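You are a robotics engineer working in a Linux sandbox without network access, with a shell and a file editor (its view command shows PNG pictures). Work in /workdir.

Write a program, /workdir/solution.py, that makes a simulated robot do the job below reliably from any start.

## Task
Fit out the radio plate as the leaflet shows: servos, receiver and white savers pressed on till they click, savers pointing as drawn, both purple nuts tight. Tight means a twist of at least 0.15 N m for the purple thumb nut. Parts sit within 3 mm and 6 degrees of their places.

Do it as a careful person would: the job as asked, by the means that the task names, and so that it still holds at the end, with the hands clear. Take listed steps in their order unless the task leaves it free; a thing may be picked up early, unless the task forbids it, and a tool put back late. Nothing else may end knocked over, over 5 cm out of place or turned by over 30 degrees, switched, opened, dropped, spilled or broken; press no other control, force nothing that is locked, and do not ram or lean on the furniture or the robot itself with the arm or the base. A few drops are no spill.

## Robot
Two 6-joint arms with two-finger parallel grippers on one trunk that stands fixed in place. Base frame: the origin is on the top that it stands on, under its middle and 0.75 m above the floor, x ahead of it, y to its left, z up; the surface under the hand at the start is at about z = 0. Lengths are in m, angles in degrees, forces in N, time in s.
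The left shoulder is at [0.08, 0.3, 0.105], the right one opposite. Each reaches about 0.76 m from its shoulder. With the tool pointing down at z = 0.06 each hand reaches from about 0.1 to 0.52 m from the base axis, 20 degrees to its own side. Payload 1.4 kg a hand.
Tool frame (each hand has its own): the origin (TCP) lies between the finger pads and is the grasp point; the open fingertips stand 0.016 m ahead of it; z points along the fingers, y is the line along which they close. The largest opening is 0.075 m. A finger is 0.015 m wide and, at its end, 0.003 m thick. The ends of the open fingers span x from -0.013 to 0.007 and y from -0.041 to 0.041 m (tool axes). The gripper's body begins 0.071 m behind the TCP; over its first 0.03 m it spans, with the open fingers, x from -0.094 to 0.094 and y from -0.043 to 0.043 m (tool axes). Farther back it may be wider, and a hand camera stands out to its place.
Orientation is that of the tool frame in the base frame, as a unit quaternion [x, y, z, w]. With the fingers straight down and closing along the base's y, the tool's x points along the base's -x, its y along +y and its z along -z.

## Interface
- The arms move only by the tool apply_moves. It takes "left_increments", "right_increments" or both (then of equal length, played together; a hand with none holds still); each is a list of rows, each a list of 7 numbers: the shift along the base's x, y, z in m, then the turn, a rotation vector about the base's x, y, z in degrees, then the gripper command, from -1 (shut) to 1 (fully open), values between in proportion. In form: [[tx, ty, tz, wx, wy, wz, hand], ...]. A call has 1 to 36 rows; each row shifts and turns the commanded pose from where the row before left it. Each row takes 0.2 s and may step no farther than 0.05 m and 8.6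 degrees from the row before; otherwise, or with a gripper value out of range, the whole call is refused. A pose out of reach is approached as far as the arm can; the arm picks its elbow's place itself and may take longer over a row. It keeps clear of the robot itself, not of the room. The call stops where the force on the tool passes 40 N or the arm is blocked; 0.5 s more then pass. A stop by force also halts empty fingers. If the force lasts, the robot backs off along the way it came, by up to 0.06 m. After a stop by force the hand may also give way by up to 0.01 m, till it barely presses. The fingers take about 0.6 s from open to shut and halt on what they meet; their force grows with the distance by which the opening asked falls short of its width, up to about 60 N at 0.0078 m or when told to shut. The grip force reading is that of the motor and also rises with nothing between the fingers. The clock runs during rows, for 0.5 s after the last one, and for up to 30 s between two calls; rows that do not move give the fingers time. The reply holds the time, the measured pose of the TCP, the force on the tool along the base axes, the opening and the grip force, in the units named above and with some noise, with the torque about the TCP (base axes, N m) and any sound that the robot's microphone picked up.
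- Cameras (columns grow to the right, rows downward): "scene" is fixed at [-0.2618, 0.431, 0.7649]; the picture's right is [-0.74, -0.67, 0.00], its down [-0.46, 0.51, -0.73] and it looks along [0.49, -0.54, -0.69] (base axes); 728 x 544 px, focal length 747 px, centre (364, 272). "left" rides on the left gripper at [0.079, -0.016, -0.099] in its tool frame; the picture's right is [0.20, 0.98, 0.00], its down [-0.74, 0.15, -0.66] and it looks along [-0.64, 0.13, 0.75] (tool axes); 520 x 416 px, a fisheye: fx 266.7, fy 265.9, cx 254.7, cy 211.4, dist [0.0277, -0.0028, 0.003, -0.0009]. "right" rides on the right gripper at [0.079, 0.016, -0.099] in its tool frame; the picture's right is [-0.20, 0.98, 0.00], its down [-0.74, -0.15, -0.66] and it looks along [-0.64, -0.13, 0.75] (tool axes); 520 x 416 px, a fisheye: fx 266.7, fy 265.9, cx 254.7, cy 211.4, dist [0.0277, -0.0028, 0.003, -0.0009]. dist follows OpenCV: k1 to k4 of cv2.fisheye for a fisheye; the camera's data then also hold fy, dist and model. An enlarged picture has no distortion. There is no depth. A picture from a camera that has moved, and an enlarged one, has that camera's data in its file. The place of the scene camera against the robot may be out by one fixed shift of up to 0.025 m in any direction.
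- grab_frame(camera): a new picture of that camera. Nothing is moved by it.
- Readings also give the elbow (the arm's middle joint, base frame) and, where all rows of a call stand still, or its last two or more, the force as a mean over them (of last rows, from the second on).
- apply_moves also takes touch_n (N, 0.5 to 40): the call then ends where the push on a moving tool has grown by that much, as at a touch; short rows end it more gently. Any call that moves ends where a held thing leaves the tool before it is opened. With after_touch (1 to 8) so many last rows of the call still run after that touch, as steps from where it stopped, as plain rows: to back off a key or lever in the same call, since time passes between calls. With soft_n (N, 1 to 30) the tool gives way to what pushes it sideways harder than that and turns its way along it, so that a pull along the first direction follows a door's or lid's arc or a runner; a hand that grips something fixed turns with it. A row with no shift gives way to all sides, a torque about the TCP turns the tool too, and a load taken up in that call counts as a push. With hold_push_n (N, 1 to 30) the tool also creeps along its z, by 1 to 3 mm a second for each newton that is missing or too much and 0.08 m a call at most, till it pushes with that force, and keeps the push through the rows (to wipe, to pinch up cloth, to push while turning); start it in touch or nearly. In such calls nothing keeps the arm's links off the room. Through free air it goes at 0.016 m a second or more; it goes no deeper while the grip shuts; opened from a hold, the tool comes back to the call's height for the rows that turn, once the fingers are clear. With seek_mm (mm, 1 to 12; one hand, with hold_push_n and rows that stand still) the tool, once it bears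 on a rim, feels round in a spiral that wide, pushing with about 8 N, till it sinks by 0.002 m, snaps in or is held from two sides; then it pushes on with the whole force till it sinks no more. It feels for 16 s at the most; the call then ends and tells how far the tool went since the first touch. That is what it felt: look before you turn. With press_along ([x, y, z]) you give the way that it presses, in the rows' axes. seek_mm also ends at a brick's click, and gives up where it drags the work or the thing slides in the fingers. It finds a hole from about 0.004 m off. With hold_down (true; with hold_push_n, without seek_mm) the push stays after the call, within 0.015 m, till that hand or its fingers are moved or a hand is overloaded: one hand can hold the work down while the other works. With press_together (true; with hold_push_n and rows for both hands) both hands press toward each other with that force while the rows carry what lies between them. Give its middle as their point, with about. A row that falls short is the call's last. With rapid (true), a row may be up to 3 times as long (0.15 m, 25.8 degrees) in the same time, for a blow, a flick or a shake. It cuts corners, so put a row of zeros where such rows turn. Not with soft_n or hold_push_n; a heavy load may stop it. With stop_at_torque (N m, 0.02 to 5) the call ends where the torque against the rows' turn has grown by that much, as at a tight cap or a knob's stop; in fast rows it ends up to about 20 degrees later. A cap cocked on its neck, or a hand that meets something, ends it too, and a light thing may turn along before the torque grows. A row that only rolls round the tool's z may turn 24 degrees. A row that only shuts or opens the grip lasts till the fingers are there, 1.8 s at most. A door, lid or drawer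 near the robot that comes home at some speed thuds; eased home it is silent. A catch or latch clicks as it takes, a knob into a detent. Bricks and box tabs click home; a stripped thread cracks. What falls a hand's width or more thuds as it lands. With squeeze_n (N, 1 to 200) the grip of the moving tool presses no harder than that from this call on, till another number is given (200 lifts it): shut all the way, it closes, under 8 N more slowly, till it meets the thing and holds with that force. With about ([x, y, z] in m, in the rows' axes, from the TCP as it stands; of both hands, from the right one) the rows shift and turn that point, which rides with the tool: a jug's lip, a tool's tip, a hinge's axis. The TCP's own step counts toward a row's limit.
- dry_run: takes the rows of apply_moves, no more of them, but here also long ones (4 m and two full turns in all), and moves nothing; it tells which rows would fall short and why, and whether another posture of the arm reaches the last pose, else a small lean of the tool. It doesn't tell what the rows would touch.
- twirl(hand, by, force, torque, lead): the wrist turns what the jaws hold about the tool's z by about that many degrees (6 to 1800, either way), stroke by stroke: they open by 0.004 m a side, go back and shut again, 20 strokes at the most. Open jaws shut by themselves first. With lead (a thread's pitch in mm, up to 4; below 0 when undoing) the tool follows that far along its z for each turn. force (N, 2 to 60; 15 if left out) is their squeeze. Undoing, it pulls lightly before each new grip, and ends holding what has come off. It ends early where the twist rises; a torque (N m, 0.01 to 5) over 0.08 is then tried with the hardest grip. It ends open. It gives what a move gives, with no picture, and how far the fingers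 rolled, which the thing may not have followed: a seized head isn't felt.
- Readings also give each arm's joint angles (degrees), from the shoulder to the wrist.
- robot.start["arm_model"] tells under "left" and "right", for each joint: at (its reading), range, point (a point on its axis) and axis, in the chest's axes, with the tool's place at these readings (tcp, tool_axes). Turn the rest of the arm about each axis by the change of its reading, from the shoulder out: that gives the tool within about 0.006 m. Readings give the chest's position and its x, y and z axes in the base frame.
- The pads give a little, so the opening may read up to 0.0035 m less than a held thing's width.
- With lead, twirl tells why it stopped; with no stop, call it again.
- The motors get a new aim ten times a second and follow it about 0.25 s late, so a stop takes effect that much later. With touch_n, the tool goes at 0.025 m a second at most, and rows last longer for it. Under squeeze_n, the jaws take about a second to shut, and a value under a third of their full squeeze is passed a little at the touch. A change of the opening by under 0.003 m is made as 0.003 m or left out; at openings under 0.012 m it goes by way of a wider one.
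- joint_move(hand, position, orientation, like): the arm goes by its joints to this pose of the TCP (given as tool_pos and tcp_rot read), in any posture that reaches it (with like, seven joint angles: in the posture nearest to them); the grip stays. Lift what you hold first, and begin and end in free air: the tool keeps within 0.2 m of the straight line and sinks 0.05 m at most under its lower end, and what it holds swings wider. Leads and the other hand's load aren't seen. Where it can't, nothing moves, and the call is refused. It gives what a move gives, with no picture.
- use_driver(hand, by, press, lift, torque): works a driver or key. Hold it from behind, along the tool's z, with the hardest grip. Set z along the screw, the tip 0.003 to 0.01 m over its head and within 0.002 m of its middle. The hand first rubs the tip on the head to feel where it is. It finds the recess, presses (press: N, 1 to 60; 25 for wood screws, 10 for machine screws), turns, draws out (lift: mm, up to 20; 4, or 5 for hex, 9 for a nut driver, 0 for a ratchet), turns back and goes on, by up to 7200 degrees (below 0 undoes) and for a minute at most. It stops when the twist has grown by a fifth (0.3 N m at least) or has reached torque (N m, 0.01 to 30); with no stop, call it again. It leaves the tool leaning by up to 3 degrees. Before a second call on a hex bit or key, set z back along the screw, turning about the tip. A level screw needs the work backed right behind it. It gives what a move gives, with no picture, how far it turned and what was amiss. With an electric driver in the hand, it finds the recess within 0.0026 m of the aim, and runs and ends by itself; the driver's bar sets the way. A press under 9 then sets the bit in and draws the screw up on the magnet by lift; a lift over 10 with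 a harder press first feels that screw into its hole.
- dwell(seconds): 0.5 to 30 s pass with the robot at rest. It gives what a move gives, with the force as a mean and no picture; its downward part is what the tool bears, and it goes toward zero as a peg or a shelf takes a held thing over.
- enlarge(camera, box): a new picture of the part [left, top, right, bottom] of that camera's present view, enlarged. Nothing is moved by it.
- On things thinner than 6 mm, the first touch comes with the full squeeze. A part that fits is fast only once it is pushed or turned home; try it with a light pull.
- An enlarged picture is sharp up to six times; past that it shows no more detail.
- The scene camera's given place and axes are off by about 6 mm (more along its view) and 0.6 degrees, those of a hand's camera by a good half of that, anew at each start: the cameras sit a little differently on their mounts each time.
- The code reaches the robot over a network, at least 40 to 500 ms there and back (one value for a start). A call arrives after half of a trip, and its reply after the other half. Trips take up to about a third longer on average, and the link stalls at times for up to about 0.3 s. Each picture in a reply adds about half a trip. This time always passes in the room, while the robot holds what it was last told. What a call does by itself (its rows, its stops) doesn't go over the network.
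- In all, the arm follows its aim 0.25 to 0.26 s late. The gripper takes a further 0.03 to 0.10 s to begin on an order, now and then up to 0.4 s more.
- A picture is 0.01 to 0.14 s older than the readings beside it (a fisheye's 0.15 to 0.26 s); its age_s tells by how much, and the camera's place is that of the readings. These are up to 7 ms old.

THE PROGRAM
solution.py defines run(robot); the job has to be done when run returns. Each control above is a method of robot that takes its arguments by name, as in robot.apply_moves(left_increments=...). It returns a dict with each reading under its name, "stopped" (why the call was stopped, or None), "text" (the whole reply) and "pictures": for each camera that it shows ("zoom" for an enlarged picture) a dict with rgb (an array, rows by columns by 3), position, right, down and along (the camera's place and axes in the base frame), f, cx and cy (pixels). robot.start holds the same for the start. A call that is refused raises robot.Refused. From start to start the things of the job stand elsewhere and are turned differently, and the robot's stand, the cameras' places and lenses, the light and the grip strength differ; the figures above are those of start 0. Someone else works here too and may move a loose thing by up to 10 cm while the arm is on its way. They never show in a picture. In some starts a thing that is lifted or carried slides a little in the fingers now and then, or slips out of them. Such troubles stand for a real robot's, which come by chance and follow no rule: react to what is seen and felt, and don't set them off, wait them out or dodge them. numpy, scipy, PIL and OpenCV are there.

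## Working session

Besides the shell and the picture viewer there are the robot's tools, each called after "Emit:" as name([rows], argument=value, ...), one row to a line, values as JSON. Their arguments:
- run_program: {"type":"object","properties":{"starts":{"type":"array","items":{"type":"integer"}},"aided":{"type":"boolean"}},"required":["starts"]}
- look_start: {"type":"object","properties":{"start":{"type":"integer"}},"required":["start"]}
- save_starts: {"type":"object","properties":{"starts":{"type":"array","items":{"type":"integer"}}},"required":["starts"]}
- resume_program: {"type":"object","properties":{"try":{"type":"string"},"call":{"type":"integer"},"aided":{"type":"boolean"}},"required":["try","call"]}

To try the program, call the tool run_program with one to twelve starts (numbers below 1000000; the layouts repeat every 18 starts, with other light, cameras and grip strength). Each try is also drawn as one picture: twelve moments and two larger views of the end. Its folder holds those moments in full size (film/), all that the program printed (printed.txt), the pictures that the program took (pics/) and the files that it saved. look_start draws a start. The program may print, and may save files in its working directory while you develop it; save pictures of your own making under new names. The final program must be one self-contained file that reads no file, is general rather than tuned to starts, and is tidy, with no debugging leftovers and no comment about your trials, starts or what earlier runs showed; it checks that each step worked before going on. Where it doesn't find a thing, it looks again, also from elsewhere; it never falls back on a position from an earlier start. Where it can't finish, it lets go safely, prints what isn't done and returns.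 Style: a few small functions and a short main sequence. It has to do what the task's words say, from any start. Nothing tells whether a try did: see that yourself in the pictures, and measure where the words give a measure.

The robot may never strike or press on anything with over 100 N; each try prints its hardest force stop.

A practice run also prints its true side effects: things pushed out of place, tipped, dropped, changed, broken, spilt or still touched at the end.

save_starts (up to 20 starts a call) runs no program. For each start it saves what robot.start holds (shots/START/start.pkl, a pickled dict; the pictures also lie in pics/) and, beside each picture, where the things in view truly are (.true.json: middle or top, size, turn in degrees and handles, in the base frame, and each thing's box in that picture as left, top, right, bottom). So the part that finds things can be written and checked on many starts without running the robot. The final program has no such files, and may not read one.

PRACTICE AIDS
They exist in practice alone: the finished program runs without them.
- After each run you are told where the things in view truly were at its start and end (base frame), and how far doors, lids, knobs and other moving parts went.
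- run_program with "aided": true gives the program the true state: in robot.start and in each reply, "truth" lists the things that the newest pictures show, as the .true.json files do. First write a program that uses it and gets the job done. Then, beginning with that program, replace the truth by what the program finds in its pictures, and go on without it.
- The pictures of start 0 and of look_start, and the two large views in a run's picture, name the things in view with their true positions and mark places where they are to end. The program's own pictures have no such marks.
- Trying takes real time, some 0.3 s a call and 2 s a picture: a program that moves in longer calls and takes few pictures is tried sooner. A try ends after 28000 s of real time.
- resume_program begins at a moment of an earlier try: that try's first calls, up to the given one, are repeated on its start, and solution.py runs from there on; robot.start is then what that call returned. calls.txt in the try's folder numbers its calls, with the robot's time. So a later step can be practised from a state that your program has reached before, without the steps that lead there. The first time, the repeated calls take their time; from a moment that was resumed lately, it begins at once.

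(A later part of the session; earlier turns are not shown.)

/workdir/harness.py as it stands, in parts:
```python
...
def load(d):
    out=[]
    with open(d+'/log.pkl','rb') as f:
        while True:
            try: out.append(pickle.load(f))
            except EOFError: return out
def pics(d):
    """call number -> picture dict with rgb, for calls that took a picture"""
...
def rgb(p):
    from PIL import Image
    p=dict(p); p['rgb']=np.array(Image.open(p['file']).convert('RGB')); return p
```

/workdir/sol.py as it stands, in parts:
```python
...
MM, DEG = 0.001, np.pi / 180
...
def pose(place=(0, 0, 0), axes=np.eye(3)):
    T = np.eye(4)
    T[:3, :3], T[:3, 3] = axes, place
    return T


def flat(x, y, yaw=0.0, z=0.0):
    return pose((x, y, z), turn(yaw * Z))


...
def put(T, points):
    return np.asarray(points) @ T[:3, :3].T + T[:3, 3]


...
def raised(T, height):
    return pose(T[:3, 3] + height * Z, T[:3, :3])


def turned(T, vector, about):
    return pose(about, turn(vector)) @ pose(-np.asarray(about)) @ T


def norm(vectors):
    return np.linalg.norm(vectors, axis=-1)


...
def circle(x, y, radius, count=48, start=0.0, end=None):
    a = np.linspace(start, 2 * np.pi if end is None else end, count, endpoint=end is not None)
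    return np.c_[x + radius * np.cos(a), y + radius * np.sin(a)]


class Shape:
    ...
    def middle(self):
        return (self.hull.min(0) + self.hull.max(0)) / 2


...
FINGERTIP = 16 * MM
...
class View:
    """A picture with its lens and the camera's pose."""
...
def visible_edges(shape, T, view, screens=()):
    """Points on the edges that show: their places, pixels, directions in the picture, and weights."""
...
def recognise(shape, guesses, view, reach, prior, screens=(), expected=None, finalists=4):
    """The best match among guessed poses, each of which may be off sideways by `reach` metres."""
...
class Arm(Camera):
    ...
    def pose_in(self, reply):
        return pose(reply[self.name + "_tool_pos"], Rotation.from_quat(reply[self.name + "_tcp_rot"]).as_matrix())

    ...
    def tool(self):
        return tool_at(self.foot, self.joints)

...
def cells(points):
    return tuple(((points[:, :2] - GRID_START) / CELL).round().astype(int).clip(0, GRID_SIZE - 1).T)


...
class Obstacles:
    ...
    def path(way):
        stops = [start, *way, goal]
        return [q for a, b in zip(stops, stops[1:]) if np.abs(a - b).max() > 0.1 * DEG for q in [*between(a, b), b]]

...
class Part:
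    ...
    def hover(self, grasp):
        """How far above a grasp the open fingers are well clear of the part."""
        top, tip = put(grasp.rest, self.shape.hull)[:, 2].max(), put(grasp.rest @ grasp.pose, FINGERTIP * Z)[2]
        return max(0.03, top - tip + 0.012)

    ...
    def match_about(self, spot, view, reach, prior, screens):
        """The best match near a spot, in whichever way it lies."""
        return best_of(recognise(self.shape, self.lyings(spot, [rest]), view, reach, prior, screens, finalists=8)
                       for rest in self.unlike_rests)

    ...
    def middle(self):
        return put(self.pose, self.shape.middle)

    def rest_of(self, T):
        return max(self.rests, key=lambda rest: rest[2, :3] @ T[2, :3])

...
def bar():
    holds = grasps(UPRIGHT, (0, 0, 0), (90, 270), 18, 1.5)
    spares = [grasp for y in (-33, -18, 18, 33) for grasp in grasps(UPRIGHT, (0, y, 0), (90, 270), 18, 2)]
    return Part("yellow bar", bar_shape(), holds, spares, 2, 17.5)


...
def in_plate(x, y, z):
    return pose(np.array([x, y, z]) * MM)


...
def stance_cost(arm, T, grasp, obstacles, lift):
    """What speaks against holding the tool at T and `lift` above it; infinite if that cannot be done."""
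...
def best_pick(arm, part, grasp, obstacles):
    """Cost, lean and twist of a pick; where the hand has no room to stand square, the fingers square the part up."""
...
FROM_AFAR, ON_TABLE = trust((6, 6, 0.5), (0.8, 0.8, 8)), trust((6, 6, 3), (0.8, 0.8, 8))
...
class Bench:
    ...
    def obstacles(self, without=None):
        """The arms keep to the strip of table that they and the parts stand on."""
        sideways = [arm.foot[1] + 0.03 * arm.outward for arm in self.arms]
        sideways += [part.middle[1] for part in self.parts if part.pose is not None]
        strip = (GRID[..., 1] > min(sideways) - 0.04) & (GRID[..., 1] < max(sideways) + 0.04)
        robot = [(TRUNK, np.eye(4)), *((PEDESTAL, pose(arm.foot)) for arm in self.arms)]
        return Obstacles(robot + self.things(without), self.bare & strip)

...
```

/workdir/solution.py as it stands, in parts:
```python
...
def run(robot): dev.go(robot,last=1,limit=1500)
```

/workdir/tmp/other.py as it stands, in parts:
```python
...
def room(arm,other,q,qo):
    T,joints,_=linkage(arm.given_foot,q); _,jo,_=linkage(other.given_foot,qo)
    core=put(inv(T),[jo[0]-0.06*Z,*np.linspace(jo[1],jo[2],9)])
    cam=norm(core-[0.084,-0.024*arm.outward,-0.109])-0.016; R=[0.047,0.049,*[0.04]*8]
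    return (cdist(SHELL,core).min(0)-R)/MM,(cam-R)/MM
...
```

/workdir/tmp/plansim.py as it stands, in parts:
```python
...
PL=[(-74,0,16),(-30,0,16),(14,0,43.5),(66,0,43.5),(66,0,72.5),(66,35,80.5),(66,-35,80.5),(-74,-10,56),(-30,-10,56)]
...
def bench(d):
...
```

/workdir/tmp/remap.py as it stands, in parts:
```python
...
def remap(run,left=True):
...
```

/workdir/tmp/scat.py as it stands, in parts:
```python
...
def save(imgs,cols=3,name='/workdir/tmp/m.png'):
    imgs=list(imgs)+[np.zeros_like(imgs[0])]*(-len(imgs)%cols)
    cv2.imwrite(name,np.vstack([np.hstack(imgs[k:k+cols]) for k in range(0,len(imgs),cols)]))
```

```bash
cd /workdir; cat > tmp/moved.py <<'EOF'
import glob,re,numpy as np,sys
from harness import *
np.set_printoptions(precision=0,suppress=True,linewidth=220,floatmode='fixed')
for d in sorted(glob.glob('runs/0[3-6]*')):
    try: L=load(d)
    except Exception: continue
    last={}; seen=set(); touched=set(); out=[]; w={}
    for n,name,kw,r in L:
        for s in ('left','right'):
            if s+'_tool_pos' in r: w[s]=(np.array(r[s+'_tool_pos']),r[s+'_finger_force'])
        for s,(p,f) in w.items():
            if f>10:
                for k,(c,y,_) in last.items():
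                    if np.linalg.norm(c-p)<.05: touched.add(k)
        for t in r.get('truth',[]):
            k=t['name']
            if k.split()[0] in('blue','red','green','orange','yellow') and 'cover' not in k:
                c=np.array(t['centre'])
                if k in last and k not in touched and np.linalg.norm(c-last[k][0])>.01: out.append('%s %s->%s d%.0f yaw%d n%d'%(k.split()[0],last[k][0][:2]*1e3,c*1e3,np.linalg.norm(c-last[k][0])*1e3,(t['yaw']-last[k][1]+180)%360-180,n))
                last[k]=(c,t['yaw'],n)
    if out: print(d[5:],' | '.join(out))
EOF
./py tmp/moved.py 2>&1 | tail -60
```

```text
034_start54 green [275. -30.]->[284. -39.   9.] d13 yaw-20 n124
034_start60 red [207.  74.]->[248. 140.  10.] d78 yaw-13 n104
034_start65 red [382. -15.]->[364. -62.  10.] d50 yaw95 n120
037_start73 yellow [ 276. -324.]->[ 347. -289.    4.] d79 yaw5 n276
037_start77 orange [259.   5.]->[208. -14.  15.] d54 yaw1 n207
037_start85 blue [494. -35.]->[492.  40.  10.] d75 yaw-8 n114
038_start82 red [370.  96.]->[286. 110.  10.] d85 yaw-10 n122
038_start94 blue [110.  -6.]->[197. -31.  10.] d91 yaw177 n42
041_start221 blue [ 155. -254.]->[ 208. -173.   10.] d97 yaw2 n44
041_start224 orange [ 164. -349.]->[ 211. -392.   15.] d64 yaw0 n193
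041_start225 green [ 427. -127.]->[ 342. -126.    9.] d85 yaw0 n181
041_start231 yellow [ 229. -369.]->[ 302. -391.    4.] d76 yaw0 n240
044_start234 orange [ 278. -219.]->[ 258. -268.   15.] d53 yaw3 n200
048_start306 orange [ 278. -219.]->[ 244. -276.   15.] d66 yaw1 n222
049_start315 yellow [ 364. -362.]->[ 346. -423.    4.] d64 yaw12 n222
049_start322 blue [239. 132.]->[295. 120.  10.] d57 yaw-123 n43
055_start1013 blue [ 155. -254.]->[ 199. -195.   10.] d74 yaw-3 n157
```

```bash
cd /workdir; grep "identify yellow" runs/066_start423/log.txt | awk '{print $0}' | head -50 | cut -c1-70 | paste - - - ; grep "identify yellow" runs/066_start422/log.txt | cut -c1-70 | paste - - -; sed -n 1,175p src/c_vision.py
```

```text
[29] identify yellow bar [ 366.6 -359.3   10. ] 0.32/268	[30] identify yellow bar [476.8 211.9  10. ] 0.22/268	[42] identify yellow bar [473.1 153.   10. ] 0.35/101
[46] identify yellow bar [ 357.3 -357.3   10. ] 0.32/268	[47] identify yellow bar [475.4 149.1  10. ] 0.29/268	[51] identify yellow bar [ 320.8 -337.3   10. ] 0.34/258
[52] identify yellow bar [ 482.1 -212.8   10. ] 0.30/266	[54] identify yellow bar [ 366.7 -359.2   10. ] 0.33/268	[55] identify yellow bar [476.7 212.   10. ] 0.22/268
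[59] identify yellow bar [ 358.  -351.9   10. ] 0.35/268	[60] identify yellow bar [475.2 154.5  10. ] 0.25/268	[61] identify yellow bar [475.7 220.1  10. ] 0.32/268
[63] identify yellow bar [ 367.7 -359.7   10. ] 0.32/268	[64] identify yellow bar [475.8 211.4  10. ] 0.22/268	[65] identify yellow bar [477.7 144.9  10. ] 0.25/268
[68] identify yellow bar [ 359.2 -359.2   10. ] 0.33/268	[69] identify yellow bar [472.2 145.2  10. ] 0.31/268	[71] identify yellow bar [ 367.  -359.6   10. ] 0.32/268
[72] identify yellow bar [476.5 211.9  10. ] 0.22/268	[73] identify yellow bar [478.8 145.5  10. ] 0.22/268	[76] identify yellow bar [ 326.7 -341.3   10. ] 0.47/268
[77] identify yellow bar [ 492.5 -199.    10. ] 0.31/268	[79] identify yellow bar [ 367.  -359.7   10. ] 0.32/268	[80] identify yellow bar [476.3 212.2  10. ] 0.21/268
[81] identify yellow bar [478.6 145.7  10. ] 0.24/268	[84] identify yellow bar [473.1 153.1  10. ] 0.23/268	[86] identify yellow bar [ 367.5 -359.7   10. ] 0.34/268
[87] identify yellow bar [476.  211.3  10. ] 0.22/268	[88] identify yellow bar [478.6 145.4  10. ] 0.25/268	[91] identify yellow bar [ 356.8 -362.8   10. ] 0.35/268
[93] identify yellow bar [ 367.4 -359.6   10. ] 0.32/268	[94] identify yellow bar [476.7 212.1  10. ] 0.21/268	[95] identify yellow bar [478.6 145.7  10. ] 0.24/268
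[117] identify yellow bar [284.6 243.1  10. ] 0.16/268	[118] identify yellow bar [564.7 100.6  10. ] 0.11/266	[119] identify yellow bar [472.4 141.1  10. ] 0.13/267
[120] identify yellow bar [382.8 194.9  10. ] 0.24/266	[122] identify yellow bar [ 366.8 -359.3   10. ] 0.32/268	[123] identify yellow bar [476.4 211.8  10. ] 0.22/268
[124] identify yellow bar [478.5 146.   10. ] 0.26/268	[127] identify yellow bar [467.5 217.8  10. ] 0.24/268	[128] identify yellow bar [574.6 121.7  10. ] 0.23/268
[129] identify yellow bar [415.8 305.8  10. ] 0.27/266	[130] identify yellow bar [459.8 155.2  10. ] 0.26/183	[132] identify yellow bar [ 366.6 -359.3   10. ] 0.32/268
[133] identify yellow bar [476.5 211.9  10. ] 0.21/267	[134] identify yellow bar [478.9 145.7  10. ] 0.25/268	[137] identify yellow bar [181.9 199.   10. ] 0.02/265
[138] identify yellow bar [139.2 232.4  10. ] 0.20/266	[139] identify yellow bar [456.5  10.6  10. ] 0.15/267	
[29] identify yellow bar [ 208.3 -540.6   10. ] 0.42/268	[40] identify yellow bar [472.1  39.5  10. ] 0.22/268	[41] identify yellow bar [474.5 102.1  10. ] 0.31/144
[44] identify yellow bar [465.8  26.4  10. ] 0.25/268	[45] identify yellow bar [464.9  89.7  10. ] 0.30/268	[48] identify yellow bar [483.   46.6  10. ] 0.26/258
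[50] identify yellow bar [ 207.5 -542.6   10. ] 0.22/268	[54] identify yellow bar [475.7  36.5  10. ] 0.17/268	[55] identify yellow bar [477.7  99.8  10. ] 0.26/245
[57] identify yellow bar [472.2  99.   10. ] 0.24/268	[58] identify yellow bar [471.2  34.7  10. ] 0.23/268	[59] identify yellow bar [ 224.1 -540.8   10. ] 0.27/268
[62] identify yellow bar [ 195.2 -540.7   10. ] 0.54/266	[63] identify yellow bar [467.1  26.2  10. ] 0.27/268	[64] identify yellow bar [466.9  89.6  10. ] 0.25/268
[66] identify yellow bar [ 213.9 -541.    10. ] 0.36/268	[67] identify yellow bar [472.2  98.8  10. ] 0.24/268	[68] identify yellow bar [471.2  34.7  10. ] 0.22/268
[72] identify yellow bar [ 208.  -540.8   10. ] 0.30/268	[73] identify yellow bar [472.4  98.8  10. ] 0.24/268	[74] identify yellow bar [471.4  34.7  10. ] 0.22/268
[77] identify yellow bar [479.1  37.7  10. ] 0.22/268	[78] identify yellow bar [479.8 103.7  10. ] 0.21/268	[80] identify yellow bar [472.1  99.1  10. ] 0.25/268
[81] identify yellow bar [471.4  34.6  10. ] 0.22/268	[84] identify yellow bar [ 184.5 -540.2   10. ] 0.82/268	
# ---------------------------------------------------------------- matching models to pictures

def given_pose(picture):
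    u, _, v = np.linalg.svd(np.c_[picture["right"], picture["down"], picture["along"]])
    return pose(picture["position"], u @ v)


class View:
    """A picture with its lens and the camera's pose."""

    def __init__(self, picture, camera_pose):
        self.rgb, self.pose = picture["rgb"], camera_pose
        self.focal = np.array([picture["f"], picture.get("fy", picture["f"])])
        self.centre = np.array([picture["cx"], picture["cy"]])
        self.size = np.array(self.rgb.shape[1::-1])
        self.fisheye = np.r_[picture["dist"][::-1], 1] if picture.get("model") == "fisheye" else None
        self.edge_maps = {}

    @cached_property
    def tones(self):
        """Lightness, redness and blueness."""
        root = np.sqrt(cv2.GaussianBlur(self.rgb.astype(np.float32), (0, 0), 0.9) + 6)
        red, green, blue, light = *root.transpose(2, 0, 1), root.mean(2)
        return np.dstack([light, 18 * (red - green) / light, 18 * (blue - (red + green) / 2) / light])

    @cached_property
    def colour(self):
        """Hue and strength of colour as a complex number, made up for what bright light washes out."""
        return (self.tones[..., 1] + 1j * self.tones[..., 2]) / (16.4 - self.tones[..., 0].clip(8)) ** 0.42

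    @property
    def eye(self):
        return self.pose[:3, 3]

    def pixels(self, points):
        local = (np.asarray(points) - self.eye) @ self.pose[:3, :3]
        if self.fisheye is None:
            return local[..., :2] / np.maximum(local[..., 2:], 1e-6) * self.focal + self.centre
        angle = np.arctan2(norm(local[..., :2]), local[..., 2])[..., None]
        return unit(local[..., :2]) * angle * np.polyval(self.fisheye, angle ** 2) * self.focal + self.centre

    def ray(self, pixel):
        off = (np.asarray(pixel) - self.centre) / self.focal
        if self.fisheye is None:
            return self.pose[:3, :3] @ unit(np.r_[off, 1])
        angle = norm(off)
        for _ in range(5):
            angle = norm(off) / np.polyval(self.fisheye, angle ** 2)
        return self.pose[:3, :3] @ np.r_[unit(off) * np.sin(angle), np.cos(angle)]

    def on_level(self, pixel, z):
        ray = self.ray(pixel)
        return self.eye + ray / max(ray[2] / (z - self.eye[2]), 0.1)

    def inside(self, pixels):
        return np.all((pixels > 3) & (pixels < self.size - 4), axis=-1)

    def overlooks(self, points):
        """Whether these points on the table are seen steeply enough."""
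        return norm((points - self.eye)[..., :2]) < 2 * self.eye[2]

    def sample(self, image, points, outside):
        """The image's values where these points show."""
        pixels = self.pixels(points)
        column, row = np.moveaxis(pixels.round().clip(0, self.size - 1).astype(int), -1, 0)
        return np.where(self.inside(pixels), image[row, column], outside)

    def edge_map(self, scale):
        """For twelve directions, how clearly an edge runs across each, at a coarser scale."""
        if scale not in self.edge_maps:
            small = cv2.resize(cv2.GaussianBlur(self.tones, (0, 0), 0.5 * scale), None, fx=1 / scale, fy=1 / scale,
                               interpolation=cv2.INTER_AREA)
            gx, gy = cv2.Sobel(small, -1, 1, 0) / 8, cv2.Sobel(small, -1, 0, 1) / 8
            maps = np.array([norm(gx * np.cos(a) + gy * np.sin(a)) for a in np.arange(12) * np.pi / 12], np.float32)
            maps = np.maximum(maps - 0.7 * np.roll(maps, 6, 0), 0)
            self.edge_maps[scale] = maps / (maps + 0.6)
        return self.edge_maps[scale]


def hidden(points, eye, shape):
    """Which points the shape's solids hide from the eye, all in the shape's frame."""
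    result = np.zeros(len(points), bool)
    for planes in shape.planes:
        rate = (eye - points) @ planes[:, :3].T + 1e-12
        crossing = -(points @ planes[:, :3].T + planes[:, 3]) / rate
        result |= np.where(rate < 0, crossing, 0).max(1).clip(0) < np.where(rate > 0, crossing, 1).min(1).clip(None, 1)
    return result


def visible_edges(shape, T, view, screens=()):
    """Points on the edges that show: their places, pixels, directions in the picture, and weights."""
    eye, edges = put(inv(T), view.eye), shape.edges
    facing = [((eye - edges[:, :3]) * edges[:, k:k + 3]).sum(1) > 0 for k in (6, 9)]
    outline = facing[0] != facing[1]
    weights = edges[:, 13] * np.where(outline, 1, 0.5 * (facing[0] & facing[1]) * edges[:, 12])
    edges, outline, weights = edges[weights > 0], outline[weights > 0, None], weights[weights > 0]
    outward = (edges[:, 6:9] + edges[:, 9:12]) / (1 + (edges[:, 6:9] * edges[:, 9:12]).sum(1))[:, None]
    grazing = np.cross(edges[:, 3:6], eye - edges[:, :3])
    bulge = unit(np.where(outline, grazing * np.sign((grazing * outward).sum(1))[:, None], outward))
    points = put(T, edges[:, :3] + edges[:, 14:] * (bulge - outward))
    pixels = view.pixels(points)
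    keep = view.inside(pixels) & ~hidden(edges[:, :3] + outward * 0.25 * MM, eye, shape)
    for screen, screen_pose in screens:
        keep &= ~hidden(put(inv(screen_pose), points), put(inv(screen_pose), view.eye), screen)
    along = unit(view.pixels(points + 1e-4 * edges[:, 3:6] @ T[:3, :3].T) - pixels)
    return points[keep], pixels[keep], along[keep], weights[keep]


def nearest_edges(view, pixels, along, spread):
    """How far across each expected edge the picture's edge lies, and how clear that is."""
    reach = int(2.5 * spread) + 3
    steps = np.arange(-reach, reach + 1.0)
    line = pixels[:, None] + steps[:, None] * (along[:, None, ::-1] * [-1, 1])
    profile = sum(cv2.remap(view.tones, (line + k * along[:, None]).astype(np.float32), None, cv2.INTER_LINEAR,
                            borderMode=cv2.BORDER_REPLICATE) for k in (-1.5, 0, 1.5)) / 3
    slope = norm(profile[:, 2:] - profile[:, :-2]) / 2
    before, here, after = slope[:, :-2], slope[:, 1:-1], slope[:, 2:]
    clear = np.where((here >= before) & (here > after), here ** 2 / (here ** 2 + 0.13), 0)
    offsets = steps[2:-2] + np.clip(0.5 * (before - after) / np.minimum(before - 2 * here + after, -1e-6), -0.5, 0.5)
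    best = np.arange(len(pixels)), (clear * np.exp(-0.5 * (steps[2:-2] / spread) ** 2)).argmax(1)
    return offsets[best], clear[best]


class Match:
    """A model's pose, drawn to the edges of pictures from `start`; `prior` tells how well `expected` is known."""

    def __init__(self, sightings, start, prior, expected=None, screens=(), spreads=(7, 4.5, 3, 2, 1.4, 1.2, 1.2)):
        self.pose, self.score, self.support, self.info = start, 0.0, 0.0, prior
        for spread in spreads:
            rows = [self.compare(shape, view, screens, spread) for shape, view in sightings]
            slopes, offsets, clear, weights = (np.concatenate(column) for column in zip(*rows))
            if weights.sum() < 8:
                self.score = 0.0
                return
            pull, step = prior @ gap(self.pose, start if expected is None else expected), np.zeros(6)
            for _ in range(5):
                w = weights * clear / (1 + ((offsets - slopes @ step) / (0.6 * spread)) ** 2) ** 2 / (1.5 * spread) ** 2
                self.info = slopes.T @ (slopes * w[:, None]) + prior
                step = np.linalg.solve(self.info, slopes.T @ (w * offsets) + pull)
            self.pose, self.support = nudge(self.pose, step), weights.sum()
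            self.score = (weights * clear * np.exp(-0.5 * (offsets - slopes @ step) ** 2)).sum() / self.support

    @property
    def merit(self):
        """The score, which counts for less where little of the model is in sight."""
        return self.score * min(1, self.support / 110)

    @property
    def evidence(self):
        """How much more of the model is borne out than would be by chance."""
        return (self.score - 0.3) * self.support

    def compare(self, shape, view, screens, spread):
        points, pixels, along, weights = visible_edges(shape, self.pose, view, screens)
        if not len(points):
            return np.zeros((0, 6)), weights, weights, weights
        across = along[:, ::-1] * [-1, 1]
        slopes = ((view.pixels(points + 1e-5 * np.eye(3)[:, None]) - pixels) * across).sum(2).T / 1e-5
        offsets, clear = nearest_edges(view, pixels, along, spread)
        return np.c_[slopes, np.cross(points - self.pose[:3, 3], slopes)], offsets, clear, weights


def best_of(matches):
    return max(matches, key=lambda match: match.score)


def swivelled(shape, match, view, prior, screens):
    """The best match among all turns of a matched pose about its own axis."""
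    starts = [match.pose @ flat(0, 0, yaw * DEG) for yaw in range(0, 360, 8)]
    return max((Match([(shape, view)], T, prior, None, screens) for T in starts), key=lambda other: other.evidence)


def slide(shape, T, view, reach, scale, screens=()):
    """Slides the model's edges over the picture: the best overlap, and the pixel where its middle then lies."""
    _, pixels, along, weights = visible_edges(shape, T, view, screens)
```

```bash
cd /workdir; sed -n 173,222p src/c_vision.py; grep -n "def bar_shape" -A12 src/b_shapes.py; ./py - <<'EOF'
from harness import *
import subprocess
a=pics('runs/066_start423'); b=pics('runs/066_start422')
F=[a[n]['file'] for n in (29,46,51,59,68,76,91)]+[b[n]['file'] for n in (29,50,59,62,84)]
subprocess.run(['python3','mont.py','tmp/m.png','6','0.6',*F])
EOF
```

```text
def slide(shape, T, view, reach, scale, screens=()):
    """Slides the model's edges over the picture: the best overlap, and the pixel where its middle then lies."""
    _, pixels, along, weights = visible_edges(shape, T, view, screens)
    middle, maps, r = view.pixels(put(T, shape.middle)), view.edge_map(scale), int(reach / scale) + 1
    if weights.sum() < 8:
        return 0.0, middle
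    directions = np.round(np.arctan2(along[:, 0], -along[:, 1]) / np.pi * 12).astype(int) % 12
    cells, index = np.unique(np.c_[directions, ((pixels + 0.5) / scale).astype(int)], axis=0, return_inverse=True)
    total = np.zeros((2 * r + 1, 2 * r + 1), np.float32)
    for (direction, x, y), weight in zip(cells, np.bincount(index.ravel(), weights)):
        window = maps[direction, max(0, y - r):y + r + 1, max(0, x - r):x + r + 1]
        total[max(0, r - y):, max(0, r - x):][:window.shape[0], :window.shape[1]] += weight * window
    y, x = np.unravel_index(total.argmax(), total.shape)
    return total[y, x] / (weights.sum() + 10), middle + (np.array([x, y]) - r) * scale


def recognise(shape, guesses, view, reach, prior, screens=(), expected=None, finalists=4):
    """The best match among guessed poses, each of which may be off sideways by `reach` metres."""
    pixels_per_metre = view.focal[0] / norm(put(guesses[0], shape.middle) - view.eye)
    scale = int(np.clip(pixels_per_metre * np.ptp(shape.hull, axis=0).max() / 45, 1, 6))
    ranked = []
    for T in guesses:
        overlap, pixel = slide(shape, T, view, reach * pixels_per_metre, scale, screens)
        middle = put(T, shape.middle)
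        ranked.append((overlap, pose(view.on_level(pixel, middle[2]) - middle) @ T))
    ranked.sort(key=lambda entry: -entry[0])
    return best_of(Match([(shape, view)], T, prior, expected, screens) for _, T in ranked[:finalists])


# ---------------------------------------------------------------- telling things by their colour

HUES = {"wood": (-62, 20, 0), "blue": (119, 25, 0.6), "purple": (35, 30, 0.9), "red": (-31, 10, 2.2),
        "orange": (-55, 11, 3.7), "yellow": (-82, 15, 3.3), "green": (-150, 35, 0.5)}  # hue, leeway, least strength


def surroundings(image):
    small = cv2.resize(image.astype(np.float32), None, fx=0.25, fy=0.25, interpolation=cv2.INTER_AREA)
    return cv2.resize(median_filter(small, 13), image.shape[::-1])


def coloured(view, name):
    light, blueness, strength = view.tones[..., 0], view.tones[..., 2], np.abs(view.colour)
    if name == "white":
        return (blueness > 0.55 * surroundings(blueness)) & (light > surroundings(light))
    hue, leeway, least = HUES[name]
    strong = strength > (1.4 * surroundings(strength)).clip(0.7 * least, least)
    return strong & (np.abs(np.angle(view.colour * np.exp(-1j * hue * DEG))) < leeway * DEG)


def wood_in(view, table_points, clear):
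96:def bar_shape():
97-    shape = Shape(1.2).prism(rectangle(0, 0, 9, 44), 0, 8, radius=1.0)
98-    for y in (-35, 35):
99-        shape.rim(circle(0, y, 2.85, 24), 8, 3, out=-1).rim(circle(0, y, 2.85, 24), 0, 3, up=-1, out=-1)
100-    return shape
101-
102-
103-def nut_shape():
104-    shape = Shape(0.8).prism(circle(0, 0, 12.45), 4.3, 15, radius=1.2).prism(circle(0, 0, 6.5), 0, 4.3, (0, 1, 1))
105-    return shape.rim(circle(0, 0, 2.8, 24), 15, 3, out=-1).rim(circle(0, 0, 2.8, 24), 0, 3, up=-1, out=-1)
106-
107-
108-def saver_shape():
```

View /workdir/tmp/m.png

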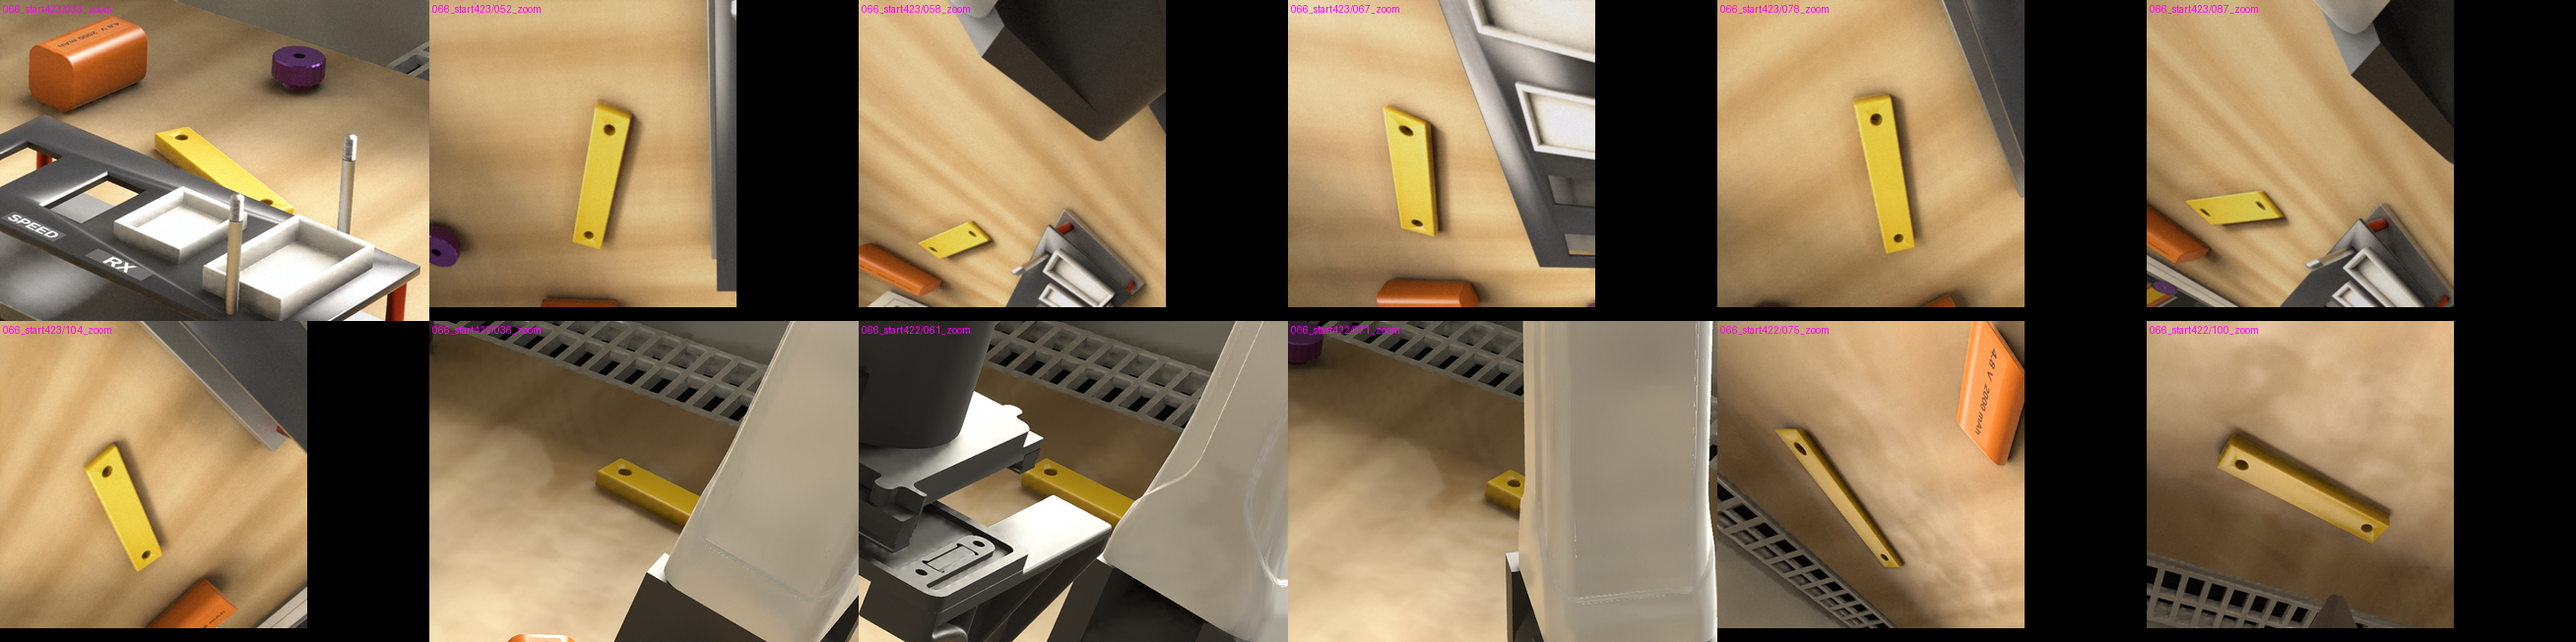

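```bash
cd /workdir; cat > tmp/bm.py <<'EOF'
from sol import *; import sol,pickle,glob,sys,re
from harness import *
from PIL import Image
np.set_printoptions(precision=1,suppress=True,linewidth=220,floatmode='fixed')
d='runs/066_start423'; b=pickle.load(open(d+'/ck_1.pkl','rb')); L=load(d); pp=pics(d); arm=b.arms[0]; p=bar(); out=[]
for n,name,kw,r in L:
    if 'right_tool_pos' in r: reply=r
    if n in (46,59,68,91):
        arm.reply=reply; arm.read_pose=arm.pose_in(reply); v=View(rgb(pp[n]),arm.tool@arm.mount)
        spot=np.array([.358,-.358,.01])
        m=p.match_about(spot,v,.022,FROM_AFAR,arm.screens)
        T=flat(.364,-.360,(-114-90)*DEG); m2=recognise(p.shape,[T],v,.022,FROM_AFAR)
        print(n,m.score,m.pose[:3,3]/MM,np.arctan2(*m.pose[1::-1,0])/DEG,'|',m2.score,m2.pose[:3,3]/MM,np.arctan2(*m2.pose[1::-1,0])/DEG)
        img=v.rgb.copy()
        for mm,c in ((m,(255,0,0)),(m2,(0,0,255))):
            for u in visible_edges(p.shape,mm.pose,v)[1]: cv2.circle(img,tuple(np.round(u*16).astype(int)),10,c,-1,cv2.LINE_AA,4)
        out.append(img)
Image.fromarray(np.hstack(out)).save('tmp/m.png')
EOF
./py tmp/bm.py
```

```text
46 0.3196591301733896 [ 365.7 -357.7    0.0] 70.35060885387702 | 0.06287223339141845 [ 383.0 -342.0    0.0] 154.43589676046636
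59 0.34739762921018075 [ 364.8 -354.1   -0.1] 61.30562502235146 | 0.0320372895319229 [ 357.3 -344.9    0.0] 156.86931566412906
68 0.5070069414915118 [ 366.6 -360.8   -0.0] 64.96096939910906 | 0.04185879222286636 [ 375.0 -340.4    0.0] 152.84144608170658
91 0.3449878197530277 [ 366.8 -363.1    0.0] 61.95595663278286 | 0.0377280193909517 [ 396.5 -365.7   -0.0] 156.2825507843883
```

View /workdir/tmp/m.png

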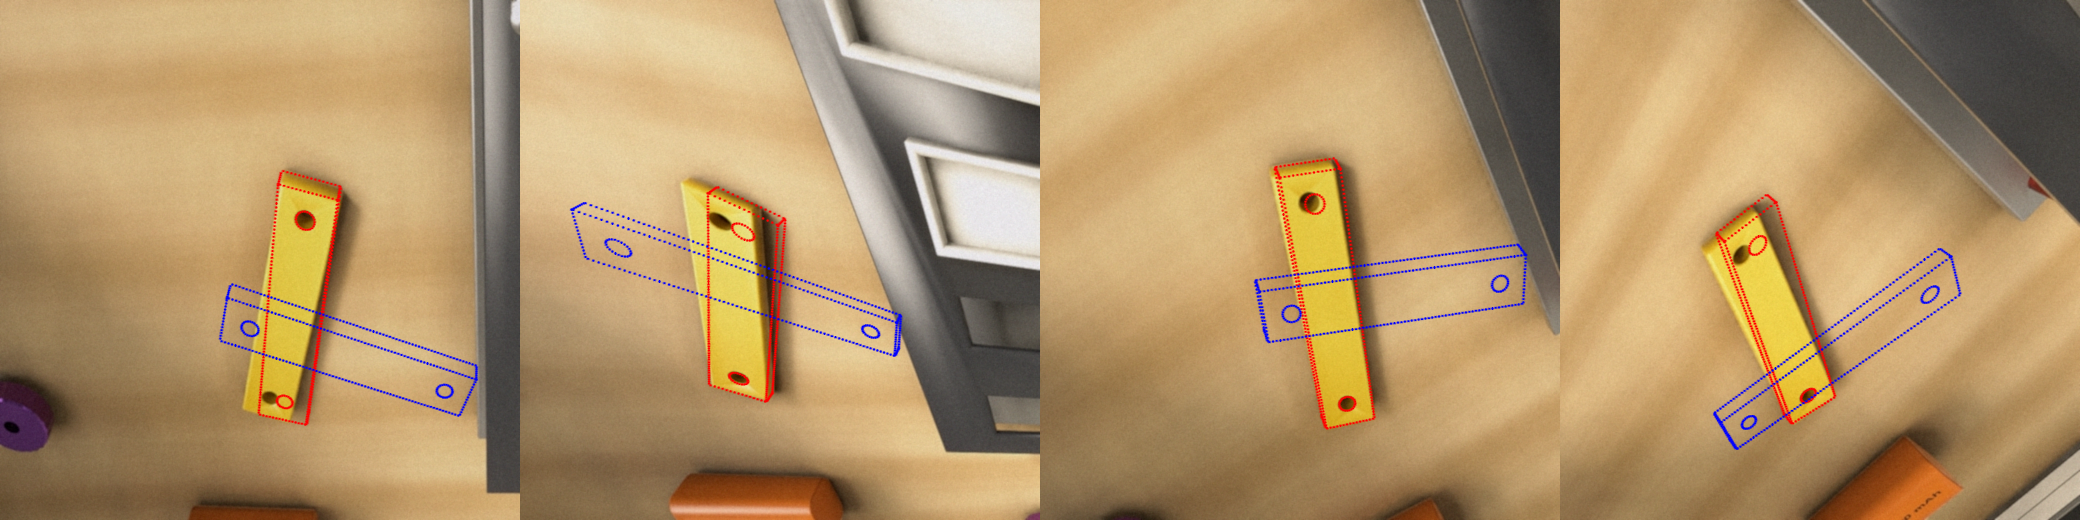

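```bash
cd /workdir; cat > tmp/mc.py <<'EOF'
import sys; sys.path.insert(0,'/workdir/tmp')
from plansim import *; from remap import remap
import os
runs=open('tmp/all18.txt').read().split()[int(sys.argv[1])::2]
tot=0; bad=[]
for run in runs:
    b=bench('runs/'+run); f='tmp/bare_%s.npy'%run
    if not os.path.exists(f): np.save(f,remap(run)[0].bare)
    b.bare=np.load(f); lay=int(run.split('start')[1])%18; rng=np.random.default_rng(lay)
    for k,(p,pl) in enumerate(zip(b.parts,PL)):
        if p.pose is None: continue
        old=p.pose; mid=p.middle; room=b.obstacles(p).room; n=0
        for _ in range(200):
            d=rng.uniform(.05,.1); a=rng.uniform(0,2*np.pi); yaw=rng.uniform(-np.pi,np.pi)*(rng.random()<.5)
            T=pose(d*np.array([np.cos(a),np.sin(a),0]))@turned(old,yaw*Z,mid)
            if room[cells(put(T,p.shape.hull))].min()<.012 or room[cells(put(T,p.shape.middle)[None])][0]<.015: continue
            p.pose=T; o=b.obstacles(p)
            c=min(best_pick(arm,p,g,o)[0] for arm in b.arms for g in p.grasps); tot+=1; n+=1
            if c>35: bad.append((run,k,T,c)); print(lay,p.name,p.middle[:2]/MM,'%.0f'%c,flush=True)
            if n>=8: break
        p.pose=old; p.place=in_plate(*pl)
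print(tot,len(bad),sum(c>150 for *_,c in bad)); pickle.dump(bad,open('tmp/bad%s.pkl'%sys.argv[1],'wb'))
EOF
(./py tmp/mc.py 0 > tmp/mc0.txt 2>&1 &  ./py tmp/mc.py 1 > tmp/mc1.txt 2>&1; wait); cat tmp/mc0.txt tmp/mc1.txt | paste - - -
```

```text
4 blue servo [ 77. -53.] inf	8 orange battery [ 162. -299.] 56	10 orange battery [ 142. -318.] 446
10 orange battery [ 139. -319.] 481	646 4 3	3 purple nut [ 142. -342.] 3727
3 purple nut [ 154. -319.] 99	3 purple nut [ 139. -303.] 443	7 yellow bar [ 157. -319.] 77
7 yellow bar [ 159. -278.] 81	7 yellow bar [ 144. -310.] inf	7 yellow bar [ 157. -285.] 109
11 yellow bar [ 160. -299.] 257	15 green receiver [82. 12.] inf	648 9 5
```

```bash
cd /workdir; cat > tmp/mc2.py <<'EOF'
import sys; sys.path.insert(0,'/workdir/tmp')
from plansim import *
bad=pickle.load(open('tmp/bad0.pkl','rb'))+pickle.load(open('tmp/bad1.pkl','rb'))
b=bench('runs/041_start221'); p=b.parts[0]
for dy in (0,180,20,-20,45,90):
    T=turned(p.pose,(80+dy)*DEG*Z,p.middle); T[:3,3]+=np.r_[np.array([0.154,-0.315])-put(T,p.shape.middle)[:2],0]; bad.append(('041_start221',0,T,0))
pickle.dump(bad,open('tmp/bad.pkl','wb'))
for run,k,T,c in bad:
    b=bench('runs/'+run); b.bare=np.load('tmp/bare_%s.npy'%run)
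    for q,pl in zip(b.parts[:k],PL): q.place=in_plate(*pl)
    p=b.parts[k]; p.pose=T; o=b.obstacles(p); res=[]
    c=min(best_pick(arm,p,g,o)[0] for arm in b.arms for g in p.grasps)
    for arm in b.arms:
        for g in p.grasps:
            if g.tilt or g.rest is not p.rest_of(T): continue
            G=T@g.pose; tip=put(G,FINGERTIP*Z)
            for tilt,tw in product(range(-50,51,10),(0,-15,15,-30,30,-40,40)):
                A=turned(turned(raised(G,6*MM*abs(np.sin(tilt*DEG))),tilt*DEG*G[:3,1],tip),tw*DEG*Z,tip)
                res.append((stance_cost(arm,A,g,o,p.hover(g)),abs(tw),tilt,arm.name[0],g.width/MM))
    print(int(run.split('start')[1])%18,p.name,p.middle[:2]/MM,'%.0f'%c,*['tw%d: %.0f t%d %s w%d |'%(tw,*(lambda r:(r[0],r[2],r[3],r[4]))(min(r for r in res if r[1]==tw))) for tw in (0,15,30,40)],flush=True)
EOF
./py tmp/mc2.py
```

```text
4 blue servo [ 77. -53.] inf tw0: 177 t-50 r w43 | tw15: 1 t-30 r w54 | tw30: 0 t10 r w40 | tw40: 0 t10 r w40 |
8 orange battery [ 162. -299.] 56 tw0: 60 t30 r w52 | tw15: 5 t30 r w29 | tw30: 3 t20 r w29 | tw40: 3 t20 r w29 |
10 orange battery [ 142. -318.] 446 tw0: 2209 t30 r w29 | tw15: 580 t40 r w29 | tw30: 93 t40 r w52 | tw40: 30 t40 r w29 |
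10 orange battery [ 139. -319.] 481 tw0: 2292 t30 r w29 | tw15: 607 t40 r w29 | tw30: 108 t40 r w29 | tw40: 34 t40 r w29 |
3 purple nut [ 142. -342.] 3727 tw0: 1239 t30 r w24 | tw15: 348 t30 r w24 | tw30: 1229 t30 r w24 | tw40: 236 t30 r w24 |
3 purple nut [ 154. -319.] 99 tw0: 29 t30 r w24 | tw15: 352 t30 r w24 | tw30: 28 t30 r w24 | tw40: 207 t30 r w24 |
3 purple nut [ 139. -303.] 443 tw0: 205 t40 r w24 | tw15: 1084 t50 r w24 | tw30: 201 t40 r w24 | tw40: 950 t50 r w24 |
7 yellow bar [ 157. -319.] 77 tw0: 88 t10 r w18 | tw15: 72 t10 r w18 | tw30: 58 t30 r w18 | tw40: 48 t30 r w18 |
7 yellow bar [ 159. -278.] 81 tw0: inf t-50 l w18 | tw15: 87 t-20 r w18 | tw30: 2 t30 r w18 | tw40: 2 t30 r w18 |
7 yellow bar [ 144. -310.] inf tw0: 9205 t40 r w18 | tw15: 6838 t40 r w18 | tw30: 2993 t40 r w18 | tw40: 1409 t30 r w18 |
7 yellow bar [ 157. -285.] 109 tw0: inf t-50 l w18 | tw15: 94 t10 r w18 | tw30: 91 t20 r w18 | tw40: 161 t30 r w18 |
11 yellow bar [ 160. -299.] 257 tw0: 898 t0 r w18 | tw15: 76 t40 r w18 | tw30: 42 t30 r w18 | tw40: 36 t40 r w18 |
15 green receiver [82. 12.] inf tw0: 1 t30 r w36 | tw15: 1 t30 r w36 | tw30: 1 t-40 r w36 | tw40: 1 t40 r w36 |
5 blue servo [ 154. -315.] 53 tw0: 59 t40 r w54 | tw15: 27 t40 r w54 | tw30: 61 t40 r w54 | tw40: 65 t30 r w54 |
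5 blue servo [ 154. -315.] 85 tw0: 79 t40 r w54 | tw15: 7 t40 r w40 | tw30: 7 t40 r w40 | tw40: 80 t30 r w40 |
5 blue servo [ 154. -315.] 67 tw0: 62 t40 r w54 | tw15: 58 t40 r w54 | tw30: 86 t30 r w54 | tw40: 28 t40 r w54 |
5 blue servo [ 154. -315.] 43 tw0: 46 t40 r w54 | tw15: 87 t30 r w54 | tw30: 56 t40 r w54 | tw40: 57 t40 r w54 |
5 blue servo [ 154. -315.] 489 tw0: 95 t30 r w54 | tw15: 69 t30 r w38 | tw30: 26 t40 r w38 | tw40: 8 t40 r w38 |
5 blue servo [ 154. -315.] 101 tw0: 77 t30 r w38 | tw15: 7 t40 r w38 | tw30: 5 t20 r w38 | tw40: 80 t30 r w38 |
```

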